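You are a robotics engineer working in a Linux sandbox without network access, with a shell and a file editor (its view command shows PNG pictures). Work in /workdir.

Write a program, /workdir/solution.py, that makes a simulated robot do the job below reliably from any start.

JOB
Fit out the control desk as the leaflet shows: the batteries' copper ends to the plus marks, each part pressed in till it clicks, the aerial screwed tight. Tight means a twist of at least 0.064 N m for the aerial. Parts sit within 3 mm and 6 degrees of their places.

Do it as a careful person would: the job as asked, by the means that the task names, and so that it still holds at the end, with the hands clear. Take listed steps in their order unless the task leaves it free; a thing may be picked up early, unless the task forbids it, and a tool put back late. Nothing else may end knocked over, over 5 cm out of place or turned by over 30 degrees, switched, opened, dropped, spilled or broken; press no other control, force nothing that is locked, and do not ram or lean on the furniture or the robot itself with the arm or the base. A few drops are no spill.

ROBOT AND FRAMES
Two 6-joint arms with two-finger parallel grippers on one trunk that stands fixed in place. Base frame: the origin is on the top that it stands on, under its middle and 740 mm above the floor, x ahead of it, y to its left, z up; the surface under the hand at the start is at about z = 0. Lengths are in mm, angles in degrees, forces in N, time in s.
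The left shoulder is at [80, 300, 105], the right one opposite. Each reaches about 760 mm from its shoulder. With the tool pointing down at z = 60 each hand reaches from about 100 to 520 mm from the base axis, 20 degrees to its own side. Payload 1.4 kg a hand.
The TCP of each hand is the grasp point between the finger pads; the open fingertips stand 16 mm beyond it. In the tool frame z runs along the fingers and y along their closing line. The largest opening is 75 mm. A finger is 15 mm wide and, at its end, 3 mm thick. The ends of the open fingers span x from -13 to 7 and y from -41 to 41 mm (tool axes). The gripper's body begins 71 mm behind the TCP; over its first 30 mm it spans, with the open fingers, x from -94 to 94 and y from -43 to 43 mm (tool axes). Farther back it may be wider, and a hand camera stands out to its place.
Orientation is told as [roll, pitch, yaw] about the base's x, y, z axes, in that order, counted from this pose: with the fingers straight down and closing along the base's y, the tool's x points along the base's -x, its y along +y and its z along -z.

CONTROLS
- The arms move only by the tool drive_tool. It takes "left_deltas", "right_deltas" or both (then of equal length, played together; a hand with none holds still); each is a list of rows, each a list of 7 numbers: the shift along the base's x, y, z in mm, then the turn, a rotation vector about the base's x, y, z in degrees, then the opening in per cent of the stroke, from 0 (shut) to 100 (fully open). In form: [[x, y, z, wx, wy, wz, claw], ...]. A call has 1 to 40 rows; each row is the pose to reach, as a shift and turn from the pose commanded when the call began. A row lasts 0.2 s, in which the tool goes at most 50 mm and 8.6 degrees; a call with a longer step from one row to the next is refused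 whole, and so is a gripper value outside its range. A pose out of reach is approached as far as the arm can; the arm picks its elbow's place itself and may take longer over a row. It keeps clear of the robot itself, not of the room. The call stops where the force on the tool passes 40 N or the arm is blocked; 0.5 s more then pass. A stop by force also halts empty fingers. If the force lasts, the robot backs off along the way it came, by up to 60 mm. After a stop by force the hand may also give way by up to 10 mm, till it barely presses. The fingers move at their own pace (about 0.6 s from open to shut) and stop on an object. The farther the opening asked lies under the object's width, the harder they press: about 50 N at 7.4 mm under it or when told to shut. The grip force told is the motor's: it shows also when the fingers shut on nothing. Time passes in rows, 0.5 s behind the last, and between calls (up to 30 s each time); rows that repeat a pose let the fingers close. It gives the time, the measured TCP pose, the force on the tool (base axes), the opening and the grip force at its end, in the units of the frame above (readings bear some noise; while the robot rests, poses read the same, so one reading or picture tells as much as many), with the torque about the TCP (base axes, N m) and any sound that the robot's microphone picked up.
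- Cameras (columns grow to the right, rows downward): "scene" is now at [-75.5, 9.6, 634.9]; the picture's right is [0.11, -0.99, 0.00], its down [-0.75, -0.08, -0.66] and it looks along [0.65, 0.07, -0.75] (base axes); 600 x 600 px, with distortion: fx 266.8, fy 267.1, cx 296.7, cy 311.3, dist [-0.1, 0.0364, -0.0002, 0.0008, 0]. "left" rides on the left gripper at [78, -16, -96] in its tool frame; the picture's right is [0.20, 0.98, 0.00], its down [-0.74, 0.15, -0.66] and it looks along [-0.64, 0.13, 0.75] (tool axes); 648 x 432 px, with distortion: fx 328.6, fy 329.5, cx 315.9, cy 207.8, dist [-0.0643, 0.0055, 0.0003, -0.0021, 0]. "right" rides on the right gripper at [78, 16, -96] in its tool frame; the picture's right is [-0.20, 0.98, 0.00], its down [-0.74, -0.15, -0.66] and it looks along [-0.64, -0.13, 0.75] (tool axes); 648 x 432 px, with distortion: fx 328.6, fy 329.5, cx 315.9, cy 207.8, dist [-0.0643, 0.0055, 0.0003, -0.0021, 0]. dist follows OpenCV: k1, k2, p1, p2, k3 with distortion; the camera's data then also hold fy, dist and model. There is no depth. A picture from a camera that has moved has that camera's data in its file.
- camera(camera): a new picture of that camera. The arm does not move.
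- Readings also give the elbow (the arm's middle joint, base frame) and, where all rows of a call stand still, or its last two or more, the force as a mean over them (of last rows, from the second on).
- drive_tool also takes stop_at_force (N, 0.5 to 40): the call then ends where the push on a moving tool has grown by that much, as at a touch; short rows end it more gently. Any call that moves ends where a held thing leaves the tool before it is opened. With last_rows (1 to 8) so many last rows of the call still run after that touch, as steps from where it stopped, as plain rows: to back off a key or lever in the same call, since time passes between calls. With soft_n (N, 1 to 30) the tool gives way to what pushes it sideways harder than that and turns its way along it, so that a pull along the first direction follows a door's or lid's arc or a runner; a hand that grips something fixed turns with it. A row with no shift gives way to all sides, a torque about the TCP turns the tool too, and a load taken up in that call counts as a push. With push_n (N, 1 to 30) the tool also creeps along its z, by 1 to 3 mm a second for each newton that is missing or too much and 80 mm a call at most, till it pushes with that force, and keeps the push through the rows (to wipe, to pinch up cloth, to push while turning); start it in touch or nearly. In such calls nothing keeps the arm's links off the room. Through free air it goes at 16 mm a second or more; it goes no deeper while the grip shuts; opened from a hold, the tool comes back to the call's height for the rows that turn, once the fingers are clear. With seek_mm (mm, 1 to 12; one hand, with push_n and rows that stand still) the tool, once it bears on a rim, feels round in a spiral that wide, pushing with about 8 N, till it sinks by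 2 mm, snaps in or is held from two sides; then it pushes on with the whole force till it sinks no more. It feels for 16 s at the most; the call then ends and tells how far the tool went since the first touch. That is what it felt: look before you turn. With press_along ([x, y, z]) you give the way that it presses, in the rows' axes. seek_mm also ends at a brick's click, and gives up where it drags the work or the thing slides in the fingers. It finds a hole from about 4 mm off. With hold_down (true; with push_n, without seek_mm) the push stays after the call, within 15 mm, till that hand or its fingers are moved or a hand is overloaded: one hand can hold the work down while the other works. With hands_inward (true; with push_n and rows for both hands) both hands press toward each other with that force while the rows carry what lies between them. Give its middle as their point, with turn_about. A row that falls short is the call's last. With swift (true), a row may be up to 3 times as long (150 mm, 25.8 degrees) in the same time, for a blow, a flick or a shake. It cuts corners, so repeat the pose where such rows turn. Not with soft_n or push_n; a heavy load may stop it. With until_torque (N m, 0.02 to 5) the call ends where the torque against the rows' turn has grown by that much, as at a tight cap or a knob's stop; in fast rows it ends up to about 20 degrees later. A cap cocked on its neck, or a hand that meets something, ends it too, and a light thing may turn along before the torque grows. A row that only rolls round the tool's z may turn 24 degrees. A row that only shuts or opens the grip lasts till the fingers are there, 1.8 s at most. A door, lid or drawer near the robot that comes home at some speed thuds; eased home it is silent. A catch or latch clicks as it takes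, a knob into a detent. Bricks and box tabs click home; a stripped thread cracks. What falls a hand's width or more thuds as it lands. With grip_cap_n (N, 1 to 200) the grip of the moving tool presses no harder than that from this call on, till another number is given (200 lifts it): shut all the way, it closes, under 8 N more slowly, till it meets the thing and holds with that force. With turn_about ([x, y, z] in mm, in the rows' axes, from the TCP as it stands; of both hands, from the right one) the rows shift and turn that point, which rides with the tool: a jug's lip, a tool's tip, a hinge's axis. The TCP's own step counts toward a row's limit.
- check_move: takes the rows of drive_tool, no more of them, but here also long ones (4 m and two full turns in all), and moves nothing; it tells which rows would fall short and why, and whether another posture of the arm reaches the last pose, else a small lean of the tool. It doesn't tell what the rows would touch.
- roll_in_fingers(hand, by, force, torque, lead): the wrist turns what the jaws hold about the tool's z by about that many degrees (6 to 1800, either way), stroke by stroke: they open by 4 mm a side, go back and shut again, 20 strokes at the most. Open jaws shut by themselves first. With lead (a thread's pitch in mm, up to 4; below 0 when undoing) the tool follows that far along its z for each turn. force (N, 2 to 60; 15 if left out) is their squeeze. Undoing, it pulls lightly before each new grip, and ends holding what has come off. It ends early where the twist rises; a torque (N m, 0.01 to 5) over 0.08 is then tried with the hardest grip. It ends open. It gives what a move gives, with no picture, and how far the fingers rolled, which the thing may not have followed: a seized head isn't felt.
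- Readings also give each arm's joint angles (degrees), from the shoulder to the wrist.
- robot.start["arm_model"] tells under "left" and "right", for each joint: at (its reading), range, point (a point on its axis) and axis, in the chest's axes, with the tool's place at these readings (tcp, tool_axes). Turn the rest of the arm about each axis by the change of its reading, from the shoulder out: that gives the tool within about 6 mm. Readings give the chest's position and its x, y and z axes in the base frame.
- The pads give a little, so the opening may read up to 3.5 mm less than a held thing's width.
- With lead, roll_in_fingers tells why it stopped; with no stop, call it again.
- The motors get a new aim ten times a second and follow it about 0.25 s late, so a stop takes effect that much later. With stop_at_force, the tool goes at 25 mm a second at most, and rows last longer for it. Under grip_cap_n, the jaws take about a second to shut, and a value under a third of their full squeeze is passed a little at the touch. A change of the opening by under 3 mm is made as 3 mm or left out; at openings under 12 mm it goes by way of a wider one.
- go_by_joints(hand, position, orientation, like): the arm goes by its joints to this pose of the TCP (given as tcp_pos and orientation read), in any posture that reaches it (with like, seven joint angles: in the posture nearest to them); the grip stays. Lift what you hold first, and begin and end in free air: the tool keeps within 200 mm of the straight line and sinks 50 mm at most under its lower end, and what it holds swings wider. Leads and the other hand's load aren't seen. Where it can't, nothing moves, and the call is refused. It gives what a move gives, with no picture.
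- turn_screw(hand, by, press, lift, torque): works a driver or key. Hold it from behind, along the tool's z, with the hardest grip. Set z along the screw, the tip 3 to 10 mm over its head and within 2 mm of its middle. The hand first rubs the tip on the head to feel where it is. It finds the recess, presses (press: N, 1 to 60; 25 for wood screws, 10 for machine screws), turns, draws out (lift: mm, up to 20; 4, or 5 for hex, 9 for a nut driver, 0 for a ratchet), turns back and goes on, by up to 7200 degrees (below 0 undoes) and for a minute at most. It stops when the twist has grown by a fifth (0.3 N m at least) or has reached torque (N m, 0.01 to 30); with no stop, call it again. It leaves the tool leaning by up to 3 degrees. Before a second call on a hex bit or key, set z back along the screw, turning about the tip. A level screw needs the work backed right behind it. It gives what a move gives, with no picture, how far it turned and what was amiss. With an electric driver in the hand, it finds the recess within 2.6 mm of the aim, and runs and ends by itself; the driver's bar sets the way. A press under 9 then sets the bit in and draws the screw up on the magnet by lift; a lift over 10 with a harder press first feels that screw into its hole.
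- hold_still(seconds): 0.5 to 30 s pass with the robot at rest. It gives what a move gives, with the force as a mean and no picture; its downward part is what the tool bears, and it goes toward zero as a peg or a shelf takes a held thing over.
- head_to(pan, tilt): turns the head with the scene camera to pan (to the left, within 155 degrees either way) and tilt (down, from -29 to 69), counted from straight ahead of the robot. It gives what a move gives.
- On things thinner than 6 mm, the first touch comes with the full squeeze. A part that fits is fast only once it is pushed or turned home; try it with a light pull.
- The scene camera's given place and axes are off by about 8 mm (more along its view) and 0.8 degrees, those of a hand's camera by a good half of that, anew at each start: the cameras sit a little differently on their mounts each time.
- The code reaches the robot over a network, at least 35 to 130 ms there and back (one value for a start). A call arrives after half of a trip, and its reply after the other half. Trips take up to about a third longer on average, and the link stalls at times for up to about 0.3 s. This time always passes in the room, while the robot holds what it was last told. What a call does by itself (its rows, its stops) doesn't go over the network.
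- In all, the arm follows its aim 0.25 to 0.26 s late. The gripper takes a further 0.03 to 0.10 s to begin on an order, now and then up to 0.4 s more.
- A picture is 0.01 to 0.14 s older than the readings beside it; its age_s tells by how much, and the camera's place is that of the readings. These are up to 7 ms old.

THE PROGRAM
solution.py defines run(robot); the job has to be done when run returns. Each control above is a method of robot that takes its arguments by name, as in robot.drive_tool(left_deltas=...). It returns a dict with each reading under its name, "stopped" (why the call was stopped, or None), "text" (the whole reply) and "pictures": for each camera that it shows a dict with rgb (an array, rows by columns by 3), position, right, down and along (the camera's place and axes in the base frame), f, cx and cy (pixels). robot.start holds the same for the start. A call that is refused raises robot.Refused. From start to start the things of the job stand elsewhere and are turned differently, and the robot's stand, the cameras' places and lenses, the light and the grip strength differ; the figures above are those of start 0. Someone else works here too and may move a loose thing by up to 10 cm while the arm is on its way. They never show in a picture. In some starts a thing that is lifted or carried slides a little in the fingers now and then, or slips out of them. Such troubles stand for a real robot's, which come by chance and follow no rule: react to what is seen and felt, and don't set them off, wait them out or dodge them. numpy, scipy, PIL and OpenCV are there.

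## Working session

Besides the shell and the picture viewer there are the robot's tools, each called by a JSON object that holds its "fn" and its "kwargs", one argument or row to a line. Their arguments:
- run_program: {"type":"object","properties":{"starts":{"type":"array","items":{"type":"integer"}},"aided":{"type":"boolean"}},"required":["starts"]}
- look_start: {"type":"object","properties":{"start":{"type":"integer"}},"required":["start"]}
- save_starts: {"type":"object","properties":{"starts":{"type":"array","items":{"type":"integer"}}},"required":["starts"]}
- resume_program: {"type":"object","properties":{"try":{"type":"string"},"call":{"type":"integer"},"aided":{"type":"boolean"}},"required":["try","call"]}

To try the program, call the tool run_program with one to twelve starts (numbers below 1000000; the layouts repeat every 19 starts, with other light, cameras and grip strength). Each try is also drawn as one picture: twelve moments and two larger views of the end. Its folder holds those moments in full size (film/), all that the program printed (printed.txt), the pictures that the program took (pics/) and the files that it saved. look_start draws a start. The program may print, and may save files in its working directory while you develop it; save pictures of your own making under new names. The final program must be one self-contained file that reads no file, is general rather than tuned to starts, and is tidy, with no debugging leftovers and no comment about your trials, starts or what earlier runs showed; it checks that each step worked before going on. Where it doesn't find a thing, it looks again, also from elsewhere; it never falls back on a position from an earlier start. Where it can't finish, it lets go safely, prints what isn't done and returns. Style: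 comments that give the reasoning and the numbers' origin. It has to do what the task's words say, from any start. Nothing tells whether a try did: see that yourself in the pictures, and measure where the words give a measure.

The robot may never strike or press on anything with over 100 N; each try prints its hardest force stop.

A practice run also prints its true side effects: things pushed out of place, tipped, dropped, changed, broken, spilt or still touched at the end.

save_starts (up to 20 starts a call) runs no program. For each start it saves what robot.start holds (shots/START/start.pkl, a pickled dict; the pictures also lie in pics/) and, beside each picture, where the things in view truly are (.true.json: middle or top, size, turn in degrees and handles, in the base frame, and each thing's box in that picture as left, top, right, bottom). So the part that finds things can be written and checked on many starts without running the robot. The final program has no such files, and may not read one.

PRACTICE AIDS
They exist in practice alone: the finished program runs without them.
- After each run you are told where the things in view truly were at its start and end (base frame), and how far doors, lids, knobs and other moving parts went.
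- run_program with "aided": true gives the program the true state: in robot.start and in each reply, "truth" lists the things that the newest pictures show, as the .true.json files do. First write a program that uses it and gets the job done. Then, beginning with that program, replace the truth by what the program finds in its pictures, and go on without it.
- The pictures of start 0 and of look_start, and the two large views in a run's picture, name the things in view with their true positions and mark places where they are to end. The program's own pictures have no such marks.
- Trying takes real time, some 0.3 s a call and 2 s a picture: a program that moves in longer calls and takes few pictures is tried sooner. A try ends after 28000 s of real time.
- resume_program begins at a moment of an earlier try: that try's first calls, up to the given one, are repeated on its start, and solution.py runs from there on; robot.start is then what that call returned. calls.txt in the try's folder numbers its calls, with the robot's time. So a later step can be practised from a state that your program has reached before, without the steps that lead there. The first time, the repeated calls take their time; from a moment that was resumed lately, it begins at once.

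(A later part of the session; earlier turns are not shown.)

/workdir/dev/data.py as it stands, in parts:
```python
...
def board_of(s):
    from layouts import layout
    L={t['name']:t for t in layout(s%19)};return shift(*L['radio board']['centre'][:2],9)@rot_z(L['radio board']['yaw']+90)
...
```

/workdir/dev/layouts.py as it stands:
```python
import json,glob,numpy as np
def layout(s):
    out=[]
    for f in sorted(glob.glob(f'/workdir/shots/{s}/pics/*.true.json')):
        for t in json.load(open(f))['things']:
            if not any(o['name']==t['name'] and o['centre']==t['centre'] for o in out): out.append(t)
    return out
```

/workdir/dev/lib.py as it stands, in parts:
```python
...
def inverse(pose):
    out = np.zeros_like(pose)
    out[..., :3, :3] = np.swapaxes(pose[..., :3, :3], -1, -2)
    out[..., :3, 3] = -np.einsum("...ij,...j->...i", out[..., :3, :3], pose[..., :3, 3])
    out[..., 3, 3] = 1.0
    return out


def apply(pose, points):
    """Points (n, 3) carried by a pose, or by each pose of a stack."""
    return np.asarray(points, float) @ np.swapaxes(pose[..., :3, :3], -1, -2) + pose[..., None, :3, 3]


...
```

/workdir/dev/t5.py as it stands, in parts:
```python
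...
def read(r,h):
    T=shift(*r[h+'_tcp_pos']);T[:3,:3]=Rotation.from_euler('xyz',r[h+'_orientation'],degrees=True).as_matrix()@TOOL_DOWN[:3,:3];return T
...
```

```bash
cd /workdir; cat src/78_fitting.py src/65_planning.py
```

```text
# ---------------------------------------------------------------------------
# Bringing a part into its socket and pressing it home
# ---------------------------------------------------------------------------

CAPTURE = 1.3  # mm; the sockets' play and the parts' chamfers take up this much
TOUCH = 5.0  # N; enough to slide a part in, too little to tilt it in the fingers on a rim
PRESS_STEPS = (12, 20, 27, 34, 41, 48, 55, 62)  # N as commanded; friction and the links' give take about a third
PRESS_LIMIT = 33.0  # N as read; push fits need up to 30, and a call stops at 40


def in_socket(seat, seen):
    """Whether a part that is seen this far from its seat (shift and turn) is in the socket."""
    sunk = seat.depth - 3 - seen[2]  # the deeper it is below the rim, the less else can speak against that
    return sunk > 0 and norm(seen[:2]) < 2.5 + 0.3 * sunk and norm(seen[3:]) < 6 + 0.3 * sunk


class Misjudgement:
    """By how much the pictures may misplace the held part against its socket, as weights on a grid of errors.

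    The error is largest along the line of sight. Each touch on the rim, whose height is known, narrows it down.
    """

    def __init__(self, sight):
        self.errors = np.stack(grid(*[np.arange(-6, 6.1, 0.4)] * 3), 1)
        along = self.errors @ sight
        self.weights = np.exp(-0.5 * ((along / 2) ** 2 + (norm(self.errors) ** 2 - along**2) / 0.8**2))

    def entered(self, seen, depth):
        """The chance that the part is in its socket, given where it is seen to have come to rest."""
        true = seen - self.errors
        aside, height = norm(true[:, :2]), true[:, 2]
        inside = 0.5 * np.exp(-0.5 * (aside / 0.6) ** 2) * ramp(height, depth - 1.5, depth - 3) / depth
        on_rim = 0.04 * np.exp(-0.5 * ((height - depth) / 0.6) ** 2) * ramp(aside, 0.5 * CAPTURE, 1.3 * CAPTURE)
        inside, on_rim = self.weights @ inside, self.weights * (on_rim + 3e-4)
        self.weights = on_rim / on_rim.sum()  # if the search goes on, it was the rim
        return inside / (inside + on_rim.sum())

    def likeliest(self):
        """Where the part should seem to be for the best chance of going in."""
        likely = self.errors[np.argsort(-self.weights)[:400]], np.sort(self.weights)[::-1][:400]
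        near = np.exp(-0.5 * (norm(likely[0][:, None, :2] - likely[0][:, :2]) / (0.7 * CAPTURE)) ** 2) * likely[1]
        best = near[near.sum(1).argmax()]
        return best @ likely[0] / best.sum()


class Fitter(Handler):
    def see_desk(self, arm, view, last=None):
        """The desk's pose as this picture has it. last: as it was seen from nearly the same place."""
        bench = self.bench
        bare = view.blocked.copy()
        if arm.load is not None:
            view.cover(arm.load.kind.shape.solids, arm.tool @ arm.in_hand, 4)
        if last is None:
            seen = fit(bench.outline, bench.desk, [view], [4, 4, 3, 1, 1, 2], (9, 6, 3, 2))
        else:
            seen = fit(bench.outline, last, [view], [1.5, 1.5, 1.5, 0.5, 0.5, 0.5], (5, 3, 2))
        if seen.share < 0.7:
            searched = search_desk(bench.outline, view, bench.desk, 18, 7.5)
            seen = searched if searched.count > 1.25 * seen.count else seen
        view.blocked = bare
        log("   desk", gap(bench.desk, seen.pose), seen.share, seen.count)  #DEV
        if seen.share < np.interp(seen.count, [12, 13, 30], [1.1, 0.8, 0.5]):  # a close view shows few of its edges
            bench.desk_in_doubt = True
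            raise Setback("the desk isn't where it was")
        mm, degrees = apart(bench.desk, level(seen.pose, DESK_TOP))
        if seen.share > 0.7 and seen.count > 40 and (mm > 6 or degrees > 2):  # more than the calibration errs by
            bench.calibration.move_desk(seen.pose)
        return seen.pose

    def sight(self, arm, last=None):
        """Measures the held part and the desk in one picture, so that the arm's own errors drop out."""
        view = arm.look()
        desk = self.see_desk(arm, view, last)
        self.check_load(arm, view, [(DESK_BODY, desk)])
        keep("lineup", view=view, kind=arm.load.kind.name, pose=arm.load.pose, desk=desk, width=arm.width, tool=arm.tool)  #DEV
        return desk

    def bring_over(self, arm, seat, local):
        """Carries the part to above its socket. Gives the desk as seen from there, and what that view leaves in doubt."""
        self.reach(arm, shift(z=[max(LIFT, seat.depth + 24), 0]) @ self.bench.desk @ local @ inverse(arm.in_hand))
        desk = self.sight(arm)
        return desk, Misjudgement(unit((desk @ local - arm.tool @ arm.mount)[:3, 3]))

    def touch(self, arm, seat, local, desk, aside):
        """Sets the part down on its socket, aiming this far aside, and leaves a light push on it.

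        Gives that push, the desk as it is then seen, and how far from its seat the part is seen.
        """
        aim = shift(*(aside + seat.depth * UP))
        log("   aim", aside)  #DEV
        for _ in range(3):  # a part that has swung in the fingers changes the hand's pose, and needs another look
            self.make_sure_of_room(arm, local)
            arm.ease(shift(z=9) @ aim @ desk @ local @ inverse(arm.in_hand), 2)
            desk = self.sight(arm, desk)
            if (np.array(apart(shift(z=9) @ aim @ desk @ local, arm.load.pose)) < (4.5, 5)).all():
                break
        self.make_sure_of_room(arm, local)
        arm.ease(shift(z=1) @ aim @ desk @ local @ inverse(arm.in_hand), 3)
        arm.lower(seat.depth + 7)
        push = Push(arm)
        push.to(TOUCH)
        desk = self.sight(arm, desk)
        log("   touch", gap(desk @ local, arm.load.pose), "of", seat.depth, "z", arm.tool[2, 3])  #DEV
        return push, desk, gap(desk @ local, arm.load.pose)[:3]

    def lift_off(self, arm, seat, push, seen):
        push.to(0.0)
        if not arm.rise(max(seat.depth + 6 - seen[2], 6), 4.0):
            raise Setback(f"the {seat.kind.name} sticks in its socket")

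    def make_sure_of_room(self, arm, local):
        if not self.has_room(arm, self.bench.desk @ local):
            raise Setback(f"the {arm.load.kind.name} can't be fitted as it lies in the fingers")

    def press(self, arm, push, steps=PRESS_STEPS):
        """Pushes harder step by step until the part clicks."""
        try:
            for force in steps:
                if arm.clicked or arm.force[2] > PRESS_LIMIT:
                    break
                push.to(force)
        except Stopped:
            push.force = 0.0  # the robot has taken its command back
        finally:
            push.release()

    def press_in(self, arm, seat, local):
        """Sets the part on its socket again and again till it is in, and presses when that is likely."""
        desk, error = self.bring_over(arm, seat, local)
        for count in range(7):
            push, desk, seen = self.touch(arm, seat, local, desk, error.likeliest())
            chance = error.entered(seen, seat.depth)
            log("   chance", chance)  #DEV
            if chance > (0.2 if count < 2 else 0.001) or arm.clicked:
                with suppress(OutOfReach):  # on the rim, a hard push would swing it in the fingers
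                    self.press(arm, push, PRESS_STEPS if chance > 0.2 else PRESS_STEPS[:2])
                if arm.clicked:
                    return
                desk = self.sight(arm, desk)
                seen = gap(desk @ local, arm.load.pose)
                log("   pressed", seen)  #DEV
                if in_socket(seat, seen):
                    return
            self.lift_off(arm, seat, push, seen)
        raise Setback(f"the {seat.kind.name} doesn't go into its socket")

    def fit_in(self, arm, seat, feel):
        """Brings the held part into its socket by the method feel, lets it go and looks at it."""
        bench, thing = self.bench, arm.load
        pose = self.best_pose(arm, (bench.desk @ seat.local)[None], LEEWAY)
        if pose is None:
            raise Setback(f"the {seat.kind.name} can't be fitted as it lies in the fingers")
        tool = pose @ inverse(arm.in_hand)
        arm.sounds.clear()
        with self.trying(arm, tool):
            try:
                feel(arm, seat, inverse(bench.desk) @ pose)
            except Setback:
                away = apart(arm.tool, tool)[0]
                if arm.width < 2:
                    bench.mark(seat, away < 60)  # it may have dropped in; the next step looks at that
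                    raise
                if away > 25 or not arm.clicked and arm.rise(LIFT):  # a part that is fast has to be let go there
                    raise
        bench.mark(seat, True)
        bench.things.remove(thing)
        seat.home = arm.clicked and seat.kind is not AERIAL
        self.let_go(arm)
        self.inspect(arm, seat)

    def inspect(self, arm, seat):
        """Checks, with the hand clear, that the part is on its seat. Gives the desk as seen, and how much too high the part sits."""
        view = arm.look()
        desk = self.see_desk(arm, view)
        view.blockers = [(DESK_BODY, desk)]
        found = max((fit(seat.kind.shape, shift(z=high) @ desk @ seat.local, [view], [0.7, 0.7, 4, 2, 2, 2], (8, 5, 3, 2))
                     for high in ([0] if seat.home else [0, seat.depth / 2])), key=lambda each: each.share)
        log("   seated", gap(desk @ seat.local, found.pose), found.share, colour_match(view, seat.kind, found.pose))  #DEV
        keep("seated", view=view, kind=seat.kind.name, pose=found.pose, desk=desk, width=arm.width, tool=arm.tool)  #DEV
        if found.share + colour_match(view, seat.kind, found.pose) < (0.55 if seat.home else 0.75):  # 1 or more is usual
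            self.bench.empty(seat)
            raise Setback(f"the {seat.kind.name} isn't in its seat")
        return desk, gap(desk @ seat.local, found.pose)[2]

    def press_again(self, seat):
        """Grips a part that is in its socket but hasn't clicked, and presses it once more.

        It isn't pulled out, as the desk would come along.
        """
        bench, name = self.bench, seat.kind.name
        costs, tools = fit_costs(bench, self.arms, seat, seat)
        side, hold = np.unravel_index(costs.argmin(), costs.shape)
        if costs.min() == np.inf:
            bench.failures.clear()
            raise Setback(f"neither hand can get at the {name}")
        arm = self.arms[side]
        plan = Plan(costs.min(), Thing(seat.kind), arm, hold, tools[side, hold])
        log("PRESS", name, arm.hand, hold, costs.min())  #DEV
        with self.trying(arm, plan.tool):
            self.reach(arm, way_in(plan.tool, plan.back)[[3, 0]], plan.width + 2 * SLACK)
            desk, high = self.inspect(arm, seat)
            arm.sounds.clear()
            self.take_hold(plan, shift(z=np.clip(high, 0, seat.depth)) @ desk @ inverse(bench.desk) @ plan.tool)
            try:
                arm.play([arm.read])  # the part has drawn the hand to its middle
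                self.press(arm, Push(arm))
            finally:
                seat.home = arm.clicked
                self.let_go(arm)
            seat.presses += 1
            if self.inspect(arm, seat)[1] < 1.5 and not seat.home and seat.presses >= 4:
                print(f"No click was heard from the {name}, but it sits as deep as it should.")
                seat.home = True
            if not seat.home:
                raise Setback(f"the {name} doesn't click")


# ---------------------------------------------------------------------------
# Planning: routes through joint space, grasps, and where to set a part down to take it anew
# ---------------------------------------------------------------------------

PARKED = {hand: np.array([25.0 * side, -20.0, 65.0, 75.0, 0.0, 0.0]) for hand, side in SIDE.items()}
ROUTE_MARGIN = 25.0  # the arm trails its command and cuts corners
HOVER = 45.0  # from this far back along the fingers the camera has the part in full view
LIFT = 35.0
SLACK = 4.0  # each finger passes a part by this much
REGRASP = 60.0  # what setting a part down and taking it again costs, in the units of tool_costs


def other_hand(hand):
    return "right" if hand == "left" else "left"


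def room_at(arm, q, spheres, boxes):
    """The clearance of the arm at each of a stack of read joint angles."""
    own = carried(arm.calibration.tool(arm.hand, q), spheres)
    return np.minimum(clearance(np.concatenate([own, link_spheres(arm.hand, q)], -2), boxes), own_clearance(arm.hand, q, spheres) + 5)


def find_route(arm, goal, boxes, opening=0.0):
    """The cheapest way to the goal, straight or by way of lifted postures."""
    hand, spheres, ends = arm.hand, arm.spheres(opening), np.array([arm.q, goal])
    nodes = [*ends]
    for q in ends:
        tool = forward(hand, q)
        inward = unit((BASE[hand] - tool[:3, 3]) * [1, 1, 0])
        nodes += [solve(hand, shift(*(up * UP + back * inward)) @ tool) for up, back in ((35, 0), (80, 10), (130, 60), (60, -60))]
        nodes.append(np.r_[np.clip(q[0], -50, 50), PARKED[hand][1:5], q[5]])
    nodes = np.array([np.clip(q, JOINT_MIN + 2, JOINT_MAX - 2) for q in nodes if np.isfinite(q).all()])
    end_room, end_places = room_at(arm, ends, spheres, boxes), forward(hand, ends)[:, :3, 3]

    def leg_cost(a, b):
        rows = len(joints_between(hand, a, b))
        q = np.linspace(a, b, 2 * rows + 1)[1:]
        # Near its two ends the route can't have more room than they have.
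        away = norm(forward(hand, q)[:, None, :3, 3] - end_places)
        wanted = np.minimum(ROUTE_MARGIN, (end_room + 0.4 * away).min(1))
        room = room_at(arm, q, spheres, boxes)
        if room.min() < min(end_room.min(), 3) - 3:
            return np.inf
        needed = np.minimum(wanted - 2, 0.4 * wanted)
        return rows + 1 + 0.4 * np.maximum(wanted - room, 0).sum() + 20 * np.maximum(needed - room, 0).sum()

    cost, before, waiting = np.r_[0.0, np.full(len(nodes) - 1, np.inf)], {}, set(range(len(nodes)))
    while 1 in waiting:
        here = min(waiting, key=lambda k: cost[k])
        if cost[here] == np.inf:
            raise OutOfReach(f"no clear way for the {hand} arm")
        waiting.remove(here)
        for there in sorted(waiting):
            if 1 in waiting and cost[here] + 2 < min(cost[there], cost[1]):
                through = cost[here] + leg_cost(nodes[here], nodes[there])
                if through < cost[there]:
                    cost[there], before[there] = through, here
    route = [1]
    while before[route[0]]:
        route.insert(0, before[route[0]])
    return nodes[route]


def back_off(kind, in_hand):
    """The shift, in the tool's frame, that takes the open fingers clear of a part that lies so between them.

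    They go back along themselves. From the top of the aerial the wrist can't rise that far, so they leave it sideways.
    """
    skin = apply(in_hand, kind.skin)
    depth = TIP - np.where(abs(skin[..., 0]) < 12, skin[..., 2], TIP).min(-1)[..., None]
    return np.where(depth > 50, (-28.0, 0.0, -15.0), -np.maximum(depth + 14, HOVER) * UP)


def way_in(tools, back):
    """The poses that the hand passes between a grasp and the hover before it, and the one to which it lifts the part."""
    steps = shift(*np.moveaxis(back[..., None] * [0, 0.27, 0.58, 1], -2, 0))
    return np.concatenate([tools[..., None, :, :] @ steps, shift(z=[LIFT]) @ tools[..., None, :, :]], -3)


def tool_costs(bench, arm, thing, tools, in_hand, widths, leeway=0.0):
    """What speaks against taking or leaving the thing at each of a stack of tool poses; inf where it can't be done.

    Once a move is under way, a leeway (mm and degrees) keeps small changes from undoing its plan.
    """
    hand, shape, leeway = arm.hand, tools.shape[:-2], leeway + bench.leeway
    tools, widths = tools.reshape(-1, 4, 4), np.broadcast_to(widths, shape).ravel()
    backs = np.broadcast_to(back_off(thing.kind, in_hand), shape + (3,)).reshape(-1, 3)
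    lean = angle_between(tools[:, :3, 2], -UP)
    costs = np.where(lean < 62 + 2 * leeway, 0.15 * lean, np.inf)
    for _, failed, extra in [failure for failure in bench.failures if failure[0] == hand]:
        costs[(norm(tools[:, :3, 3] - failed[:3, 3]) < 12) & (norm(tools[:, :3, :3] - failed[:3, :3]).max(-1) < 0.1)] += extra
    chosen = np.flatnonzero(costs < np.inf)
    stops = way_in(tools[chosen], backs[chosen])
    q = arm.calibration.joints(hand, stops)
    spare = joint_room(q).min(1)
    costs[chosen] += np.where(spare > 3 - leeway, np.maximum(15 - spare, 0), np.inf)
    costs[chosen] += 0.01 * abs(np.nan_to_num(q[:, 0, 5])) + 0.05 * np.maximum(norm(tools[chosen, :3, 3] - BASE[hand]) - 380, 0)
    groups = (bench.floor(), placed(bench.desk, DESK_BULK),
              bench.clutter(thing) + arm_boxes(other_hand(hand), PARKED[other_hand(hand)]))
    for width in np.unique(widths):
        live, own = (widths[chosen] == width) & (costs[chosen] < np.inf), hand_spheres(hand, width + 2 * SLACK)
        spheres = np.concatenate([carried(stops[live], own), link_spheres(hand, q[live])], -2)
        for boxes, plenty, passed in zip(groups, (4, 6, 12), (1, 5, 5)):  # leaving never brings the ground nearer
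            room = clearance(spheres[:, :passed], boxes, plenty).min(1)
            costs[chosen[live]] += np.where(room > 0.7 - leeway, 40 * (1 - room / plenty) ** 2, np.inf)
        live &= costs[chosen] < np.inf
        room = own_clearance(hand, q[live][:, [0, 3, 4]], own).min(1)  # near its own body the robot has the last word
        costs[chosen[live]] += np.where(room > -2 - leeway - bench.leeway, 2 * np.maximum(16 - room, 0), np.inf)
    return costs.reshape(shape)


def hold_costs(bench, arms, thing, poses, holds=None):
    """For the thing at each of the poses, each hand and each hold: the least cost over its twins, and that tool pose."""
    kind = thing.kind
    tools = poses[:, None, None] @ kind.twins[None, None] @ kind.holds[None, :, None]
    costs = np.full((len(poses), len(arms), *tools.shape[1:3]), np.inf)
    for side, arm in enumerate(arms):
        for_arm = slice(None) if holds is None else holds[side]
        if len(kind.holds[for_arm]):
            costs[:, side][:, for_arm] = tool_costs(bench, arm, thing, tools[:, for_arm], inverse(kind.holds[for_arm, None]),
                                                    kind.widths[for_arm, None])
    costs += (bench.mishaps + 10 * (np.arange(len(kind.holds)) >= kind.fitting))[:, None]  # the spare holds are less firm
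    return costs.min(-1), np.take_along_axis(tools[:, None], costs.argmin(-1)[..., None, None, None], 3)[:, :, :, 0]


def free_placements(bench, thing, rest, count):
    """Poses for the thing on level ground with room round it, at some spread places."""
    kind = thing.kind
    x, y = grid(np.arange(-230, 131, 15.0), np.arange(-285, 286, 15.0))
    spots = apply(bench.board, np.c_[x, y, np.zeros(len(x))])
    spots[:, 2] = Ground((bench.board, BOARD_HALF)).height(spots)
    size = norm(apply(rest, kind.shape.corners)[:, :2]).max() + 4
    probes = np.c_[spots[:, :2], np.full(len(x), BOARD_TOP + 2), np.full(len(x), size)][:, None]
    room = clearance(probes, placed(bench.desk, DESK_BULK) + bench.clutter(thing), 70)
    even = (abs((abs(np.c_[x, y]) - BOARD_HALF).max(1)) > size + 10) & (clearance(probes, placed(bench.board, PEGS)) > 8)
    cramped = np.maximum(220 - norm(spots[:, None] - [*BASE.values(), (0, 0, 0)]).min(1), 0)  # by the robot's own body
    merit = np.where(even & (room > 12), room - 0.15 * norm(spots - (290, 0, 0)) - 0.6 * cramped, -np.inf)
    chosen = []
    while len(chosen) < count and merit.max() > -np.inf:
        chosen.append(spots[merit.argmax()])
        merit[norm(spots - chosen[-1]) < 100] = -np.inf
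    alike = np.sum((rest @ kind.twins @ inverse(rest))[:, 2, 2] > 0.9999)  # turns about the vertical that change nothing
    return np.array([shift(*spot) @ rot_z(yaw) @ rest for spot in chosen for yaw in np.arange(0, 360 / alike, 30)]).reshape(-1, 4, 4)


def turning_room(bench, arm, seat, in_hand):
    """The aerial's poses along the longest clockwise turn, in steps of 8 degrees, that the hand can make with it."""
    poses = seat.local @ rot_z(np.arange(360, -361, -8.0))
    q = arm.calibration.joints(arm.hand, bench.desk @ poses @ inverse(in_hand))
    clear = joint_room(q) > 6
    if clear.any():
        idle = other_hand(arm.hand)
        boxes = bench.obstacles(seat) + arm_boxes(idle, PARKED[idle])
        clear[clear] = room_at(arm, q[clear], hand_spheres(arm.hand, 24), boxes) > 12
    runs = np.cumsum(~clear)
    return poses[clear & (runs == np.bincount(runs, clear).argmax())]


def fit_costs(bench, arms, thing, seat):
    """For each hand and hold, what speaks against fitting the thing so, and the tool's pose."""
    kind = thing.kind
    costs, tools = (each[0] for each in hold_costs(bench, arms, thing, (bench.desk @ seat.local)[None]))
    sight = angle_between((kind.holds @ nominal_mount("left"))[:, :3, 3] + seat.local[2, 3] * UP, UP)
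    costs += 3 * abs(sight - np.clip(sight, *kind.sight))
    costs[:, kind.fitting:] = np.inf
    return costs, tools


class Plan:
    """How to take a thing, and where to put it: on the ground, or in its seat if stopover is None."""

    def __init__(self, cost, thing, arm, hold, tool, stopover=None):
        self.cost, self.thing, self.arm, self.hold, self.tool, self.stopover = cost, thing, arm, hold, tool, stopover
        self.in_hand, self.width = inverse(thing.kind.holds[hold]), thing.kind.widths[hold]
        self.back = back_off(thing.kind, self.in_hand)


def plan_move(bench, arms, thing, seat, stops):
    """The first move of the cheapest chain of grasps that ends with the thing in its seat, setting it down at most stops times."""
    take, tools = (each[0] for each in hold_costs(bench, arms, thing, thing.pose[None]))
    fit_in = fit_costs(bench, arms, thing, seat)[0]
    onward, choice = fit_in, np.full(fit_in.shape, -1)
    if stops and take.min() < np.inf:
        # A part that has fallen oddly may have to be turned about as it lies, before it can be tipped over.
        odd = [rest for rest in thing.kind.rests[2:] if stops > 1 and angle_between(rest[2, :3], thing.pose[2, :3]) < 30]
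        stopovers = np.concatenate([free_placements(bench, thing, rest, 2 + stops * 2) for rest in thing.kind.steady[:stops] + odd])
        # With one stop only the holds that are good at one end or the other matter.
        useful = (take < take.min() + 30) | (fit_in < fit_in.min() + 20) if stops == 1 else None
        there = hold_costs(bench, arms, thing, stopovers, useful)[0]
        for _ in range(2 * stops - 1 if len(stopovers) else 0):
            via = there + REGRASP + (there + onward).min((1, 2))[:, None, None]
            onward, choice = np.minimum(fit_in, via.min(0)), np.where(fit_in <= via.min(0), -1, via.argmin(0))
    total = take + onward
    best = np.unravel_index(total.argmin(), total.shape)
    return Plan(total[best], thing, arms[best[0]], best[1], tools[best], stopovers[choice[best]] if choice[best] >= 0 else None)


def best_plan(bench, arms, seat):
    """The simplest good plan for any loose part that suits the seat."""
    plans = []
    for stops, good_enough in enumerate((85, 200, np.inf)):
        for thing in bench.loose(seat.kind):
            plans.append(plan_move(bench, arms, thing, seat, stops))
            if stops and plans[-1].cost < good_enough:
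                break
        best = min(plans, key=lambda plan: plan.cost, default=None)
        if best is not None and best.cost < good_enough:
            return best
    return None
```

```bash
cd /workdir/dev; ls; cat t83.py; sed -n 1,60p t15.py; ls ../shots | head -30; python3 - <<'E'
import json,glob
f=sorted(glob.glob('../shots/0/pics/*scene*.true.json'))
print(f)
print(open(f[0]).read()[:1500])
E
```

```text
C0.pkl
C1.pkl
ba0.py
ba1.py
base0.py
build.py
campose.pkl
caps.pkl
caps1.pkl
caps2.pkl
chk.py
cl.sh
data.py
devtools.py
e1.py
e2.py
e3.py
e4.py
ed.py
exp1.py
exp10.py
exp11.py
exp2.py
exp3.py
exp4.py
exp5.py
exp6.py
exp7.py
exp8.py
exp9.py
fg.py
fg2.py
final_candidate_021.py
flag.py
handmodel.py
kc.pkl
kc.py
kc2.py
kin0.py
layouts.py
lg.sh
lib.py
lib018.py
lib021b.py
mock.py
mont.py
own.pkl
plan_view.py
plugs.pkl
probe.pkl
probe2.pkl
probe3.pkl
probe4.pkl
pv.py
radios.pkl
radioviews.pkl
seg.sh
seqs.py
shape_aerial.pkl
shape_arming.pkl
shape_battery.pkl
shape_cover.pkl
shape_joystick.pkl
shape_radio.pkl
shape_trim.pkl
shapefit.py
sol020.py
src_v1
t1.py
t10.py
t11.py
t12.py
t13.py
t14.py
t15.py
t16.py
t17.py
t18.py
t19.py
t2.py
t20.py
t21.py
t22.py
t23.py
t24.py
t25.py
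t26.py
t27.py
t28.py
t29.py
t3.py
t30.py
t31.py
t32.py
t33.py
t34.py
t35.py
t36.py
t37.py
t38.py
t39.py
t4.py
t40.py
t41.py
t42.py
t43.py
t44.py
t45.py
t46.py
t47.py
t48.py
t49.py
t5.py
t50.py
t51.py
t52.py
t53.py
t54.py
t55.py
t56.py
t57.py
t58.py
t59.py
t6.py
t60.py
t61.py
t62.py
t63.py
t64.py
t65.py
t66.py
t67.py
t68.py
t69.py
t7.py
t70.py
t71.py
t72.py
t73.py
t74.py
t75.py
t76.py
t77.py
t78.py
t79.py
t8.py
t80.py
t81.py
t82.py
t83.py
t84.py
t85.py
t86.py
t9.py
# odd rests and odd places: is there a chain of moves?
from t15 import *
def chain(b,arms,seat):
    o='';b.mishaps=0.0;b.leeway=0;b.failures=[];n=0
    while n<12:
        n+=1
        p=best_plan(b,arms,seat)
        if p is None:
            if b.leeway>=4.5: return o+'FAIL'
            b.leeway+=1.5;b.failures=[];o+='~';continue
        a=p.arm;a.q=PARKED[a.hand];idle=other_hand(a.hand);a.width=p.width+8
        try: find_route(a,b.calibration.joints(a.hand,way_in(p.tool,p.back)[3]),b.obstacles()+arm_boxes(idle,PARKED[idle]),p.width+8)
        except OutOfReach:
            b.failures.append((a.hand,p.tool,np.inf));o+='x';n-=0.75;continue
        o+=f'{p.arm.hand[0]}{p.hold}/{p.cost:.0f}'
        if p.stopover is None: return o
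        p.thing.pose=p.stopover;o+='>'
    return o+'LONG'
def scene(s,kind,pose):
    b,arms=make(s)
    for seat in b.seats:
        if seat.kind is kind and not (kind is BATTERY and seat is not b.seats[3]): break
        seat.filled=True;b.things.remove(b.loose(seat.kind)[0])
    th=b.loose(kind)[0]
    for o in b.loose(kind)[1:]: b.things.remove(o)
    th.pose=pose(b,th);return b,arms,seat
if __name__=='__main__':
    for yaw in (-179,-150,90):
        b,arms,seat=scene(18,BATTERY,lambda b,t:shift(30,186,7)@rot_z(yaw));print('battery',yaw,chain(b,arms,seat),flush=True)
    rng=np.random.default_rng(0)
    for kind,rests in ((RADIO,(2,3,4,5,5)),(KNOB,(1,2,2)),(PLUG,(2,2))):
        for r in rests:
            s=rng.integers(19);t0=time.time()
            def pose(b,th):
                P=free_placements(b,th,kind.rests[r],6);return P[rng.integers(len(P))]
            b,arms,seat=scene(s,kind,pose);print(kind.name,r,s,b.loose(kind)[0].place,chain(b,arms,seat),'%.0fs'%(time.time()-t0),flush=True)
from data import *
from layouts import layout
import lib,time
lib.log=lambda *a:None
class Rb: pass
def truth_pose(t,G):
    k=K[t['name']];c=t['centre'];tilt=t.get('tilt',0)
    rest=k.rests[0] if k is BATTERY or tilt<45 else k.rests[1]
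    p=shift(c[0],c[1],0)@rot_z(t['yaw']+90*(k is JOYSTICK and tilt>45))@rest
    return come_to_rest(k,shift(z=G.height(p[:3,3]))@p,G)
def make(s):
    st=pickle.load(open(f'../shots/{s}/start.pkl','rb'));L=layout(s);N={t['name']:t for t in L}
    b=Bench.__new__(Bench);d=N['control desk'];b.calibration=Calibration([*d['centre'][:2],d['yaw']])
    b.board=board_of(s);t=N['control desk leaflet'];b.leaflet=shift(*t['centre'][:2],0)@rot_z(t['yaw']+90)@shift(-96.5)
    b.seats=all_seats();b.things=[];b.surveyed=True;b.failures=[];b.outline=DeskOutline(b.seats);b.spilled=False;b.gone=[];b.leeway=0.0
    for t in L:
        if t['name'] in K:
            th=Thing(K[t['name']]);th.pose=truth_pose(t,b.ground());th.score=1;b.things.append(th)
            if t['name']=='arming plug' and t['tilt']<45: th.pose=shift(*t['centre'][:2],10)
    r=Rb();r.start=st
    return b,[Arm(r,h,b.calibration) for h in SIDE]
if __name__=='__main__':
  for s in map(int,sys.argv[1:]):
    b,arms=make(s);out=[];t0=time.time()
    for seat in b.seats:
        o=seat.kind.name[:3]+':';b.mishaps=0.0
        for n in range(4):
            P=b.loose(seat.kind)
            if not P: o+='none';break
            p=best_plan(b,arms,seat)
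            if p is None: o+="FAIL"+str(P[0].place[:2].round());b.things.remove(P[0]);break
            o+=f'{p.arm.hand[0]}{p.hold}/{p.cost:.0f}'
            if p.stopover is None: b.things.remove(p.thing);break
            p.thing.pose=p.stopover;o+='>'
        seat.filled=True;out.append(o)
    print(s,*out,'%.0fs'%(time.time()-t0),flush=True)
0
1
10
11
12
13
14
15
16
17
18
2
3
4
5
6
7
8
9
['../shots/0/pics/000_scene.true.json']
{"time_s": 0.0, "things": [{"name": "control desk", "centre": [324.0, 73.0, 35.0], "size": [234.0, 134.0, 52.0], "yaw": -104.0, "tilt": 0, "foot_top_z": [9.0, 61.0], "box": [238, 314, 339, 386]}, {"name": "battery", "centre": [202.0, 290.0, 16.0], "size": [50.0, 14.0, 14.0], "yaw": -54.0, "tilt": 0, "foot_top_z": [9.0, 23.0], "box": [186, 375, 208, 389]}, {"name": "battery", "centre": [256.0, 244.0, 16.0], "size": [50.0, 14.0, 14.0], "yaw": 89.0, "tilt": 8, "foot_top_z": [8.0, 24.0], "box": [211, 361, 231, 369]}, {"name": "battery", "centre": [302.0, 244.0, 16.0], "size": [50.0, 14.0, 14.0], "yaw": -91.0, "tilt": 8, "foot_top_z": [8.0, 24.0], "box": [217, 347, 236, 354]}, {"name": "battery", "centre": [453.0, 67.0, 16.0], "size": [50.0, 14.0, 14.0], "yaw": -37.0, "tilt": 0, "foot_top_z": [9.0, 23.0], "box": [290, 308, 305, 320]}, {"name": "battery cover", "centre": [401.0, -240.0, 20.0], "size": [124.0, 84.0, 22.0], "yaw": 95.0, "tilt": 0, "foot_top_z": [9.0, 31.0], "box": [379, 324, 428, 350]}, {"name": "radio module", "centre": [314.0, -232.0, 22.0], "size": [43.0, 26.0, 34.0], "yaw": 74.0, "tilt": 90, "foot_top_z": [9.0, 35.0], "box": [395, 353, 415, 373]}, {"name": "trim knob", "centre": [234.0, -121.0, 19.0], "size": [26.0, 26.0, 19.0], "yaw": 106.0, "tilt": 0, "foot_top_z": [9.0, 28.0], "box": [358, 382, 370, 394]}, {"name": "arming plug",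 "centre": [246.0, -191.0, 18.0], "size": [18.0, 18.0, 36.0], "yaw": 28.0, "tilt": 90, "foot_top_z": [9.0, 27.0], "box": [385, 380, 3
```

```bash
cd /workdir; cat src/55_arm.py src/50_space.py
```

```text
# ---------------------------------------------------------------------------
# Moving one arm. Poses handed to an Arm are true ones; it turns them into readings.
# ---------------------------------------------------------------------------

ROW_MM, ROW_DEGREES = 42.0, 8.0  # a little under what one row may do
JOINT_STIFFNESS = np.array([80.0, 140.0, 70.0, 10.0, 10.0, 10.0])  # N m / rad, from pressing on a firm top


def poses_between(start, end, mm, degrees):
    """Evenly spaced poses on the straight way to end, the last being end."""
    step = gap(start, end)
    count = int(max(1, np.ceil(norm(step[:3]) / mm), np.ceil(norm(step[3:]) / degrees)))
    return [nudged(start, step * (k + 1) / count) for k in range(count)]


def joints_between(hand, start, end):
    """Joint angles on the straight way through joint space, one row apart."""
    probe = forward(hand, np.linspace(start, end, 9))
    turns = np.degrees(Rotation.from_matrix(probe[1:, :3, :3] @ np.swapaxes(probe[:-1, :3, :3], 1, 2)).magnitude())
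    rows = 8 * max(norm(np.diff(probe[:, :3, 3], axis=0)).max() / ROW_MM, turns.max() / ROW_DEGREES)
    return np.linspace(start, end, int(np.ceil(max(rows, abs(end - start).max() / 12, 1))) + 1)[1:]


class Setback(Exception):
    """A step didn't work out; the job goes on from whatever is seen next."""


class Stopped(Setback):
    """A call ended before its last row."""


class OutOfReach(Setback):
    pass


class Arm:
    def __init__(self, robot, hand, calibration):
        self.robot, self.hand, self.calibration = robot, hand, calibration
        self.mount, self.balance = nominal_mount(hand), np.ones(3)
        self.opening = OPEN  # as asked for
        self.load = None  # the Thing in the fingers
        self.in_hand = STILL  # its pose in the tool's frame
        self.earlier = []  # the views in which it lay so
        self.taken_at = STILL  # the tool's pose when it took hold
        self.sounds = []
        self.note(robot.start)
        self.aim = self.read  # the commanded pose, which the rows count from

    def listen(self, reply):
        self.sounds += [line for line in reply.get("text", "").splitlines() if line.startswith("heard")]
        return reply

    @property
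    def clicked(self):
        return any(word in sound for sound in self.sounds for word in ("snap", "click"))

    def note(self, reply):
        self.read = shift(*reply[self.hand + "_tcp_pos"])
        turn = Rotation.from_euler("xyz", reply[self.hand + "_orientation"], degrees=True)
        self.read[:3, :3] = turn.as_matrix() @ TOOL_DOWN[:3, :3]
        self.q = solve(self.hand, self.read)
        self.width = reply[self.hand + "_gripper_width"]
        self.force = np.array(reply[self.hand + "_wrist_force"])
        self.moment = np.array(reply[self.hand + "_moment"])  #DEV

    @property
    def tool(self):
        return self.calibration.tool(self.hand, self.q)

    def reading_for(self, tool):
        reading = forward(self.hand, self.calibration.joints(self.hand, tool))
        if not np.isfinite(reading).all():
            raise OutOfReach("a pose is out of reach")
        return reading

    def spheres(self, opening=0.0):
        """The hand and what it holds, in the tool's frame."""
        own = hand_spheres(self.hand, max(self.width, opening))
        return own if self.load is None else np.r_[own, carried(self.in_hand, self.load.kind.spheres)]

    def rows(self, aims):
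        return [[*map(float, gap(self.aim, aim)), 100 * self.opening / OPEN] for aim in aims]

    def play(self, aims, opening=None, **options):
        """Drives through the aims, one a row. The fingers go to a new opening half way."""
        aims = [pose for a, b in zip([self.aim, *aims], aims) for pose in poses_between(a, b, 48.0, 8.4)]
        kept = len(aims) // 2
        while len(aims):
            rows = self.rows(aims[:40])
            if opening is not None and kept < len(rows):
                self.opening = float(np.clip(opening, 0, OPEN))
                rows[max(kept, 0):] = self.rows(aims[max(kept, 0):40])
            # A rotation vector wraps round at half a turn, so a call ends before that.
            count = next((k for k, row in enumerate(rows) if norm(row[3:6]) > 170), len(rows))
            reply = self.listen(self.robot.drive_tool(**{self.hand + "_deltas": rows[:count]}, **options))
            self.note(reply)
            self.aim, aims, kept = aims[count - 1], aims[count:], kept - count
            if reply["stopped"]:
                self.aim = self.read
                raise Stopped(reply["stopped"])
            if "out of reach" in reply["text"]:
                self.aim = self.read
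                raise OutOfReach("the arm fell short of a pose")

    def along(self, route):
        """The aims along a route of read joint angles."""
        route = [solve(self.hand, self.aim), *route]
        return forward(self.hand, np.concatenate([joints_between(self.hand, a, b) for a, b in zip(route, route[1:])]))

    def follow(self, route, opening=None):
        """Drives through free air."""
        self.play(self.along(route), opening)
        mm, degrees = apart(self.aim, self.read)
        if mm > 6 or degrees > 2.5:  # more than friction explains: an earlier stop has moved the commanded pose
            self.aim = self.read

    def allows(self, aims):
        """Whether the robot itself would go through these aims. It only has to be asked near its own body."""
        if own_clearance(self.hand, solve(self.hand, np.array(aims)), self.spheres()).min() > 45:
            return True
        return "short" not in self.listen(self.robot.check_move(**{self.hand + "_deltas": self.rows(aims)}))["text"]

    def can_pass(self, route, tools):
        """Whether it would follow the route and then go through these poses."""
        aims = self.along(route)
        return self.allows([*aims[::-1][::len(aims) // 30 + 1][::-1], *self.reading_for(tools)])

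    def straight(self, tool, mm=12.0):
        self.play(poses_between(self.aim, self.reading_for(tool), mm, 5.0))

    def rise(self, height, mm=7.0):
        """Goes straight up, and tells whether the hand did rise. A part that holds it down would drag the desk along."""
        start = self.tool
        with suppress(Stopped):
            self.straight(shift(z=height) @ start, mm)
        return (self.tool - start)[2, 3] > 0.5 * height - 3

    def ease(self, tool, steps):
        """Goes to the pose in a few short calls. Friction leaves the hand a millimetre or two
        off its command, so each call also makes up for most of the last one's miss."""
        start, way = self.read, gap(self.read, self.reading_for(tool))
        for done in range(steps):
            miss = gap(self.read, nudged(start, way * done / steps))
            self.play(poses_between(self.aim, nudged(self.aim, way / steps + 0.7 * miss), 6.0, 3.0))
        log("    ease miss", gap(self.tool, tool))  #DEV

    def lower(self, most):
        """Goes straight down in short steps until the hand no longer follows. Friction alone can hold back one step, but not two."""
        heights = [np.inf, self.read[2, 3]]
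        for _ in np.arange(0, most, 2.5):
            self.play([shift(z=-2.5) @ self.aim])
            heights.append(self.read[2, 3])
            if heights[-3] - heights[-1] < 2.0:
                break

    def pushing(self, aim, force):
        """The command that makes the soft joints push the held part straight down while the hand stays at aim."""
        q = solve(self.hand, aim)
        tools = forward(self.hand, q + np.r_[np.zeros((1, 6)), 0.1 * np.eye(6)])
        heights = apply(tools @ self.in_hand, [self.load.kind.middle])[:, 0, 2]
        levers = np.degrees(heights[0] - heights[1:]) / 0.1 / 1000  # m
        return forward(self.hand, np.clip(q + np.degrees(force * levers / JOINT_STIFFNESS), JOINT_MIN + 1, JOINT_MAX - 1))

    def grip(self, opening, **options):
        self.play([self.aim], opening, **options)

    def view(self, picture, tool=None):
        tool = self.tool if tool is None else tool
        view = View(picture, tool @ self.mount, self.balance)
        cover_hand(view, tool, self.width)
        return view

    def look(self):
        return self.view(self.listen(self.robot.camera(camera=self.hand))["pictures"][self.hand])


class Push:
    """A downward push, from where the arm has been lined up."""

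    def __init__(self, arm):
        self.arm, self.rest, self.force = arm, arm.aim, 0.0

    def to(self, force):
        arm = self.arm
        self.rest = shift(z=arm.read[2, 3] - self.rest[2, 3]) @ self.rest  # it follows the part as that sinks
        aims = [arm.aim]
        for step in np.linspace(self.force, force, max(4, int(abs(force - self.force) / 5) + 2))[1:]:
            aims += poses_between(aims[-1], arm.pushing(self.rest, step), 25.0, ROW_DEGREES)
        if force > self.force and not arm.allows(aims):
            raise OutOfReach("the arm can't push there")
        self.force = force
        arm.play(aims[1:] + aims[-1:])

    def release(self):
        """The links bend under a hard push, so the height at rest is only read under a light one."""
        if self.force > 8:
            self.to(2.0)
        self.to(0.0)


# ---------------------------------------------------------------------------
# Keeping clear: the arm is a set of spheres (x, y, z, radius), all else is boxes and drums
# ---------------------------------------------------------------------------

FAR = 40.0  # clearances are only told apart up to here

# One finger, with y counted from its pad: points on its skin near the tip, spheres farther up.
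# It is a broad blade, flat toward the camera and flaring to a heel on the other side.
FINGER_SPHERES = np.array(
    [(x, y, z, 0.0) for z, back, thick in ((16, -4.2, 2.7), (7, -12, 4.3), (-2, -19.5, 5.9), (-12, -28, 7.6))
     for x in (FRONT, (FRONT + back) / 2, back) for y in (0, thick)]
    + [(x, r, z, r + 2) for z, back, r in ((-24, -41, 6.5), (-38, -60, 9.0), (-54, -80, 13.0))
       for x in np.linspace(FRONT - r, back + r, 3)]
    + [(-88, y, -57, 8.0) for y in (6, 21)])
BODY_SPHERES = np.array(
    [(x, y, -75, 17.0) for x in (-79, -44, -9) for y in (-30, 0, 30)]
    + [(-44, 0, z, 33.0) for z in (-110, -145, -180)] + [(-82, 0, -98, 17.0), (20, 0, -128, 20.0)])


def carried(pose, spheres):
    centres = apply(pose, spheres[:, :3])
    return np.concatenate([centres, np.broadcast_to(spheres[:, 3:], centres.shape[:-1] + (1,))], -1)


def hand_spheres(hand, width):
    fingers = [(FINGER_SPHERES + [0, width / 2, 0, 0]) * [1, side, 1, 1] for side in (-1, 1)]
    return np.concatenate([*fingers, BODY_SPHERES, [(88, -18 * SIDE[hand], -108, 20.0), (54, -11 * SIDE[hand], -119, 16.0)]])


def link_spheres(hand, q):
    """Spheres along the forearm and the wrist."""
    _, elbow, pitch, _, _ = link_frames(hand, q)
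    forearm = np.array([(x, 0, FOREARM[1], 38.0) for x in np.linspace(60, FOREARM[0], 5)])
    return np.concatenate([carried(elbow, forearm), carried(pitch, np.array([(40, 0, 20, 36.0), (65, 0, 68, 46.0)]))], -2)


def clearance(spheres, boxes, far=FAR):
    """The least distance from a set of spheres, or from each set of a stack, to any of the boxes; far at the most."""
    flat = spheres.reshape(-1, 4)
    room, low, bottom = np.full(len(flat), float(far)), np.arange(len(flat)), flat[:, 2] - flat[:, 3]
    extents = [abs(pose[:3, :3]) @ half[[0, -2, -1]] + far for pose, half in boxes]
    for (pose, half), extent in sorted(zip(boxes, extents), key=lambda each: -each[0][0][2, 3] - each[1][2]):
        middle = pose[:3, 3]
        low = low[bottom[low] < middle[2] + extent[2]]  # the boxes come tallest first
        near = low[abs(flat[low, 1] - middle[1]) - flat[low, 3] < extent[1]]
        near = near[abs(flat[near, 0] - middle[0]) - flat[near, 3] < extent[0]]
        local = (flat[near, :3] - middle) @ pose[:3, :3]
        beyond = (abs(local) if len(half) == 3 else np.c_[norm(local[:, :2]), abs(local[:, 2])]) - half
        distance = norm(np.maximum(beyond, 0)) + np.minimum(beyond.max(1), 0) - flat[near, 3]
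        room[near] = np.minimum(room[near], distance)
    return room.reshape(spheres.shape[:-1]).min(-1)


def arm_boxes(hand, q):
    """Boxes round an arm that stands still."""
    shoulder, elbow, pitch, _, tool = link_frames(hand, q)
    return [box(shoulder, (-45, 45), (-50, 50), (0, UPPER_ARM + 45)), box(elbow, (0, 280), (-45, 45), (-20, 100)),
            box(pitch, (0, 115), (-45, 45), (-45, 100)), box(tool, (-95, 110), (-65, 65), (-170, TIP))]


def rod_clearance(spheres, start, end, radius):
    way, offsets = np.subtract(end, start), spheres[..., :3] - start
    return (norm(offsets - np.clip(offsets @ way / (way @ way), 0, 1)[..., None] * way) - spheres[..., 3]).min(-1) - radius


def own_clearance(hand, q, spheres):
    """How far the hand, as these spheres, is from where the robot would refuse to bring it nearer to itself.

    The rods (foot, pole, shoulder and upper arm) are fitted to the answers of check_move, mostly to within 6 mm.
    """
    shoulder, *_, tool = link_frames(hand, q)
    in_room, by_arm = carried(tool, spheres), carried(inverse(shoulder) @ tool, spheres)
    return np.min([rod_clearance(in_room, *BASE[hand] + [(0, -71, 38.5), (0, 71, 38.5)], 43),
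                   rod_clearance(in_room, (0, 0, 31), (0, 0, 33), 54), rod_clearance(in_room, (34, 0, 0), (-235, 0, 635), 25),
                   rod_clearance(by_arm, (0, 0, -10), (0, 0, 30), 42), rod_clearance(by_arm, (0, 0, 0), (0, 0, UPPER_ARM), 29)], 0)


TABLE = box(np.eye(4), (-300, 900), (-900, 900), (-100, 0))
CAMERA_POLE = [drum(np.eye(4), 48, (0, 130)), drum(shift(34) @ rot_y(-23), 30, (60, 700))]  # its foot; it leans backward
BASE_PLATES = [box(shift(*foot), (-37, 37), (-100, 100), (0, 10)) for foot in BASE.values()]
ARM_FEET = [([lathed([(0, 40), (130, 40)], "dark", sides=8)], shift(*foot)) for foot in BASE.values()]
```

```bash
cd /workdir/dev; cat > /tmp/z.py <<'E'
from t15 import *
for s in range(19):
    B=board_of(s);L=layout(s);o=[];oth=[]
    P=[]
    for t in L:
        p=apply(inverse(B),[t['centre']])[0]
        if t['name'] in K: P.append(p)
        elif 'desk' not in t['name']: oth.append((t['name'][:10],p[:2].round().astype(int).tolist(),int(max(t['size'][:2]))))
    P=np.array(P)
    print(s,B[:2,3].round(),P[:,:2].min(0).round(),P[:,:2].max(0).round(),oth)
E
PYTHONPATH=.:$PYTHONPATH python3 /tmp/z.py; grep -n "found\|doubt\|PLAN\|SETBACK" ../runs/024_start108/dev.txt | cut -c1-200 | head -90
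```

```text
12:    found battery [447.7 -27.9  14.7] up [0. 0. 1.] 0.54 []
13:    found battery cover [ 384.7 -286.7   19.8] up [-0. -0.  1.] 0.76 []
14:    found trim knob [ 209.1 -268.5   18.4] up [-0. -0.  1.] 0.83 []
15:    found arming plug [ 199.8 -308.    26.8] up [-0. -0.  1.] 0.42 []
16:    found joystick module [ 402.9 -186.8   23.9] up [0. 1. 0.] 0.5 []
17:    found joystick module [439.9 -33.   23.2] up [ 0.  1. -0.] 0.99 ['battery']
18:    found joystick module [ 402.3 -181.6   25.3] up [-0.  1.  0.] 0.73 ['joystick module']
19:    found battery [396.8 158.1  16.4] up [-0.  0.  1.] 0.95 []
20:    found battery [343.9 110.7  16.5] up [-0. -0.  1.] 0.95 []
21:    found aerial [341.3 219.2  55.2] up [-0.  0.  1.] 0.99 []
33:    found battery [256.4 174.5  14.6] up [ 0. -0.  1.] 0.77 []
36:    found radio module [ 305.7 -290.3   22.6] up [-0.  1. -0.] 0.47 []
40:    found arming plug [ 221.9 -304.3   27.4] up [-0. -0.  1.] 0.66 ['arming plug']
43:    found battery [254.8 173.5  18.4] up [0. 0. 1.] 0.97 ['battery']
51:    found battery [399.1 166.4  12.6] up [ 0. -0.  1.] 0.96 ['battery']
54:    found battery [ 62.9 164.2   7.2] up [0. 0. 1.] 0.84 []
58:    found radio module [ 305.9 -288.1   24. ] up [-0.  1. -0.] 0.52 ['radio module']
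60:PLAN battery [399.1 166.4  15.8] left 0 16.32 False
109:PLAN battery [ 62.9 164.2   7.1] right 5 28.1 False
113:    doubt battery [ 62.9 164.2   7.1] 0.0 0.03
114:SETBACK the battery isn't as it was last seen
121:    found battery [254.3 170.1  15.6] up [-0. -0.  1.] 1.0 ['battery']
130:PLAN battery [349.8 117.8  15.8] right 5 61.26 False
141:SETBACK the fingers don't get to their place
149:    found battery [354.4 126.3  16. ] up [-0.  0.  1.] 0.69 ['battery']
153:    found radio module [ 303.3 -285.3   22. ] up [-0.  1. -0.] 0.55 ['radio module']
160:PLAN battery [354.4 126.3  15.8] left 2 32.28 False
163:    found battery [350.4 120.6  13. ] up [-0.  0.  1.] 0.86 ['battery']
214:    found battery [ 432.7 -176.    13.6] up [-0.  0.  1.] 0.45 []
224:PLAN battery [254.1 174.3  15.9] left 35 90.07 True
252:    found battery [ 130.6 -101.3   10.6] up [0. 0. 1.] 0.91 ['battery']
261:PLAN battery [ 130.6 -101.3    6.9] right 5 7.13 False
316:PLAN battery [ 431.8 -177.1   16.1] right 0 123.87 True
319:SETBACK the battery isn't as it was last seen
326:    found battery [ 432.1 -176.7   13.3] up [-0.  0.  1.] 0.44 ['battery']
327:PLAN battery [ 432.1 -176.7   16. ] right 30 130.89 True
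330:SETBACK the battery isn't as it was last seen
337:    found battery [ 431.3 -177.2   14. ] up [-0. -0.  1.] 0.43 ['battery']
338:PLAN battery [ 431.3 -177.2   16. ] right 0 134.0 True
341:SETBACK the battery isn't as it was last seen
348:    found battery [ 432.6 -176.4   13.4] up [-0.  0.  1.] 0.47 ['battery']
349:PLAN battery [ 432.6 -176.4   16. ] right 30 191.84 True
352:SETBACK the battery isn't as it was last seen
359:    found battery [ 431.7 -177.2   13.7] up [-0. -0.  1.] 0.47 ['battery']
360:PLAN battery [ 431.7 -177.2   15.9] right 2 133.39 True
363:SETBACK the battery isn't as it was last seen
370:PLAN battery [ 431.7 -177.2   15.9] right 31 157.81 True
373:SETBACK the battery isn't as it was last seen
380:PLAN battery [ 431.7 -177.2   15.9] right 0 181.19 True
383:SETBACK the battery isn't as it was last seen
390:    found battery [ 432.2 -177.4   13.4] up [-0.  0.  1.] 0.48 ['battery']
391:PLAN battery [ 432.2 -177.4   16. ] right 2 183.13 True
394:SETBACK the battery isn't as it was last seen
401:PLAN battery [ 432.4 -178.2   16.2] right 31 201.89 True
404:SETBACK the battery isn't as it was last seen
411:PLAN battery [ 432.4 -178.2   16.2] right 2 227.3 True
414:SETBACK the battery isn't as it was last seen
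421:PLAN battery [ 432.4 -178.2   16.2] right 30 232.11 True
424:SETBACK the battery isn't as it was last seen
431:PLAN battery [ 432.4 -178.2   16.2] right 0 227.3 True
434:SETBACK the battery isn't as it was last seen
441:PLAN battery [ 432.4 -178.2   16.2] right 31 251.23 True
444:SETBACK the battery isn't as it was last seen
451:    found battery [ 433.4 -177.5   13.4] up [-0. -0.  1.] 0.46 ['battery']
452:PLAN battery [ 433.4 -177.5   16. ] right 0 256.49 True
455:SETBACK the battery isn't as it was last seen
462:    found battery [ 433.2 -177.4   13.2] up [-0.  0.  1.] 0.5 ['battery']
463:PLAN battery [ 433.2 -177.4   16. ] right 2 280.67 True
466:SETBACK the battery isn't as it was last seen
473:PLAN battery [ 431.9 -177.8   16.3] right 30 282.17 True
476:SETBACK the battery isn't as it was last seenTraceback (most recent call last):
  File "/tmp/z.py", line 8, in <module>
    elif 'desk' not in t['name']: oth.append((t['name'][:10],p[:2].round().astype(int).tolist(),int(max(t['size'][:2]))))
                                                                                                        ~^^^^^^^^
KeyError: 'size'
```

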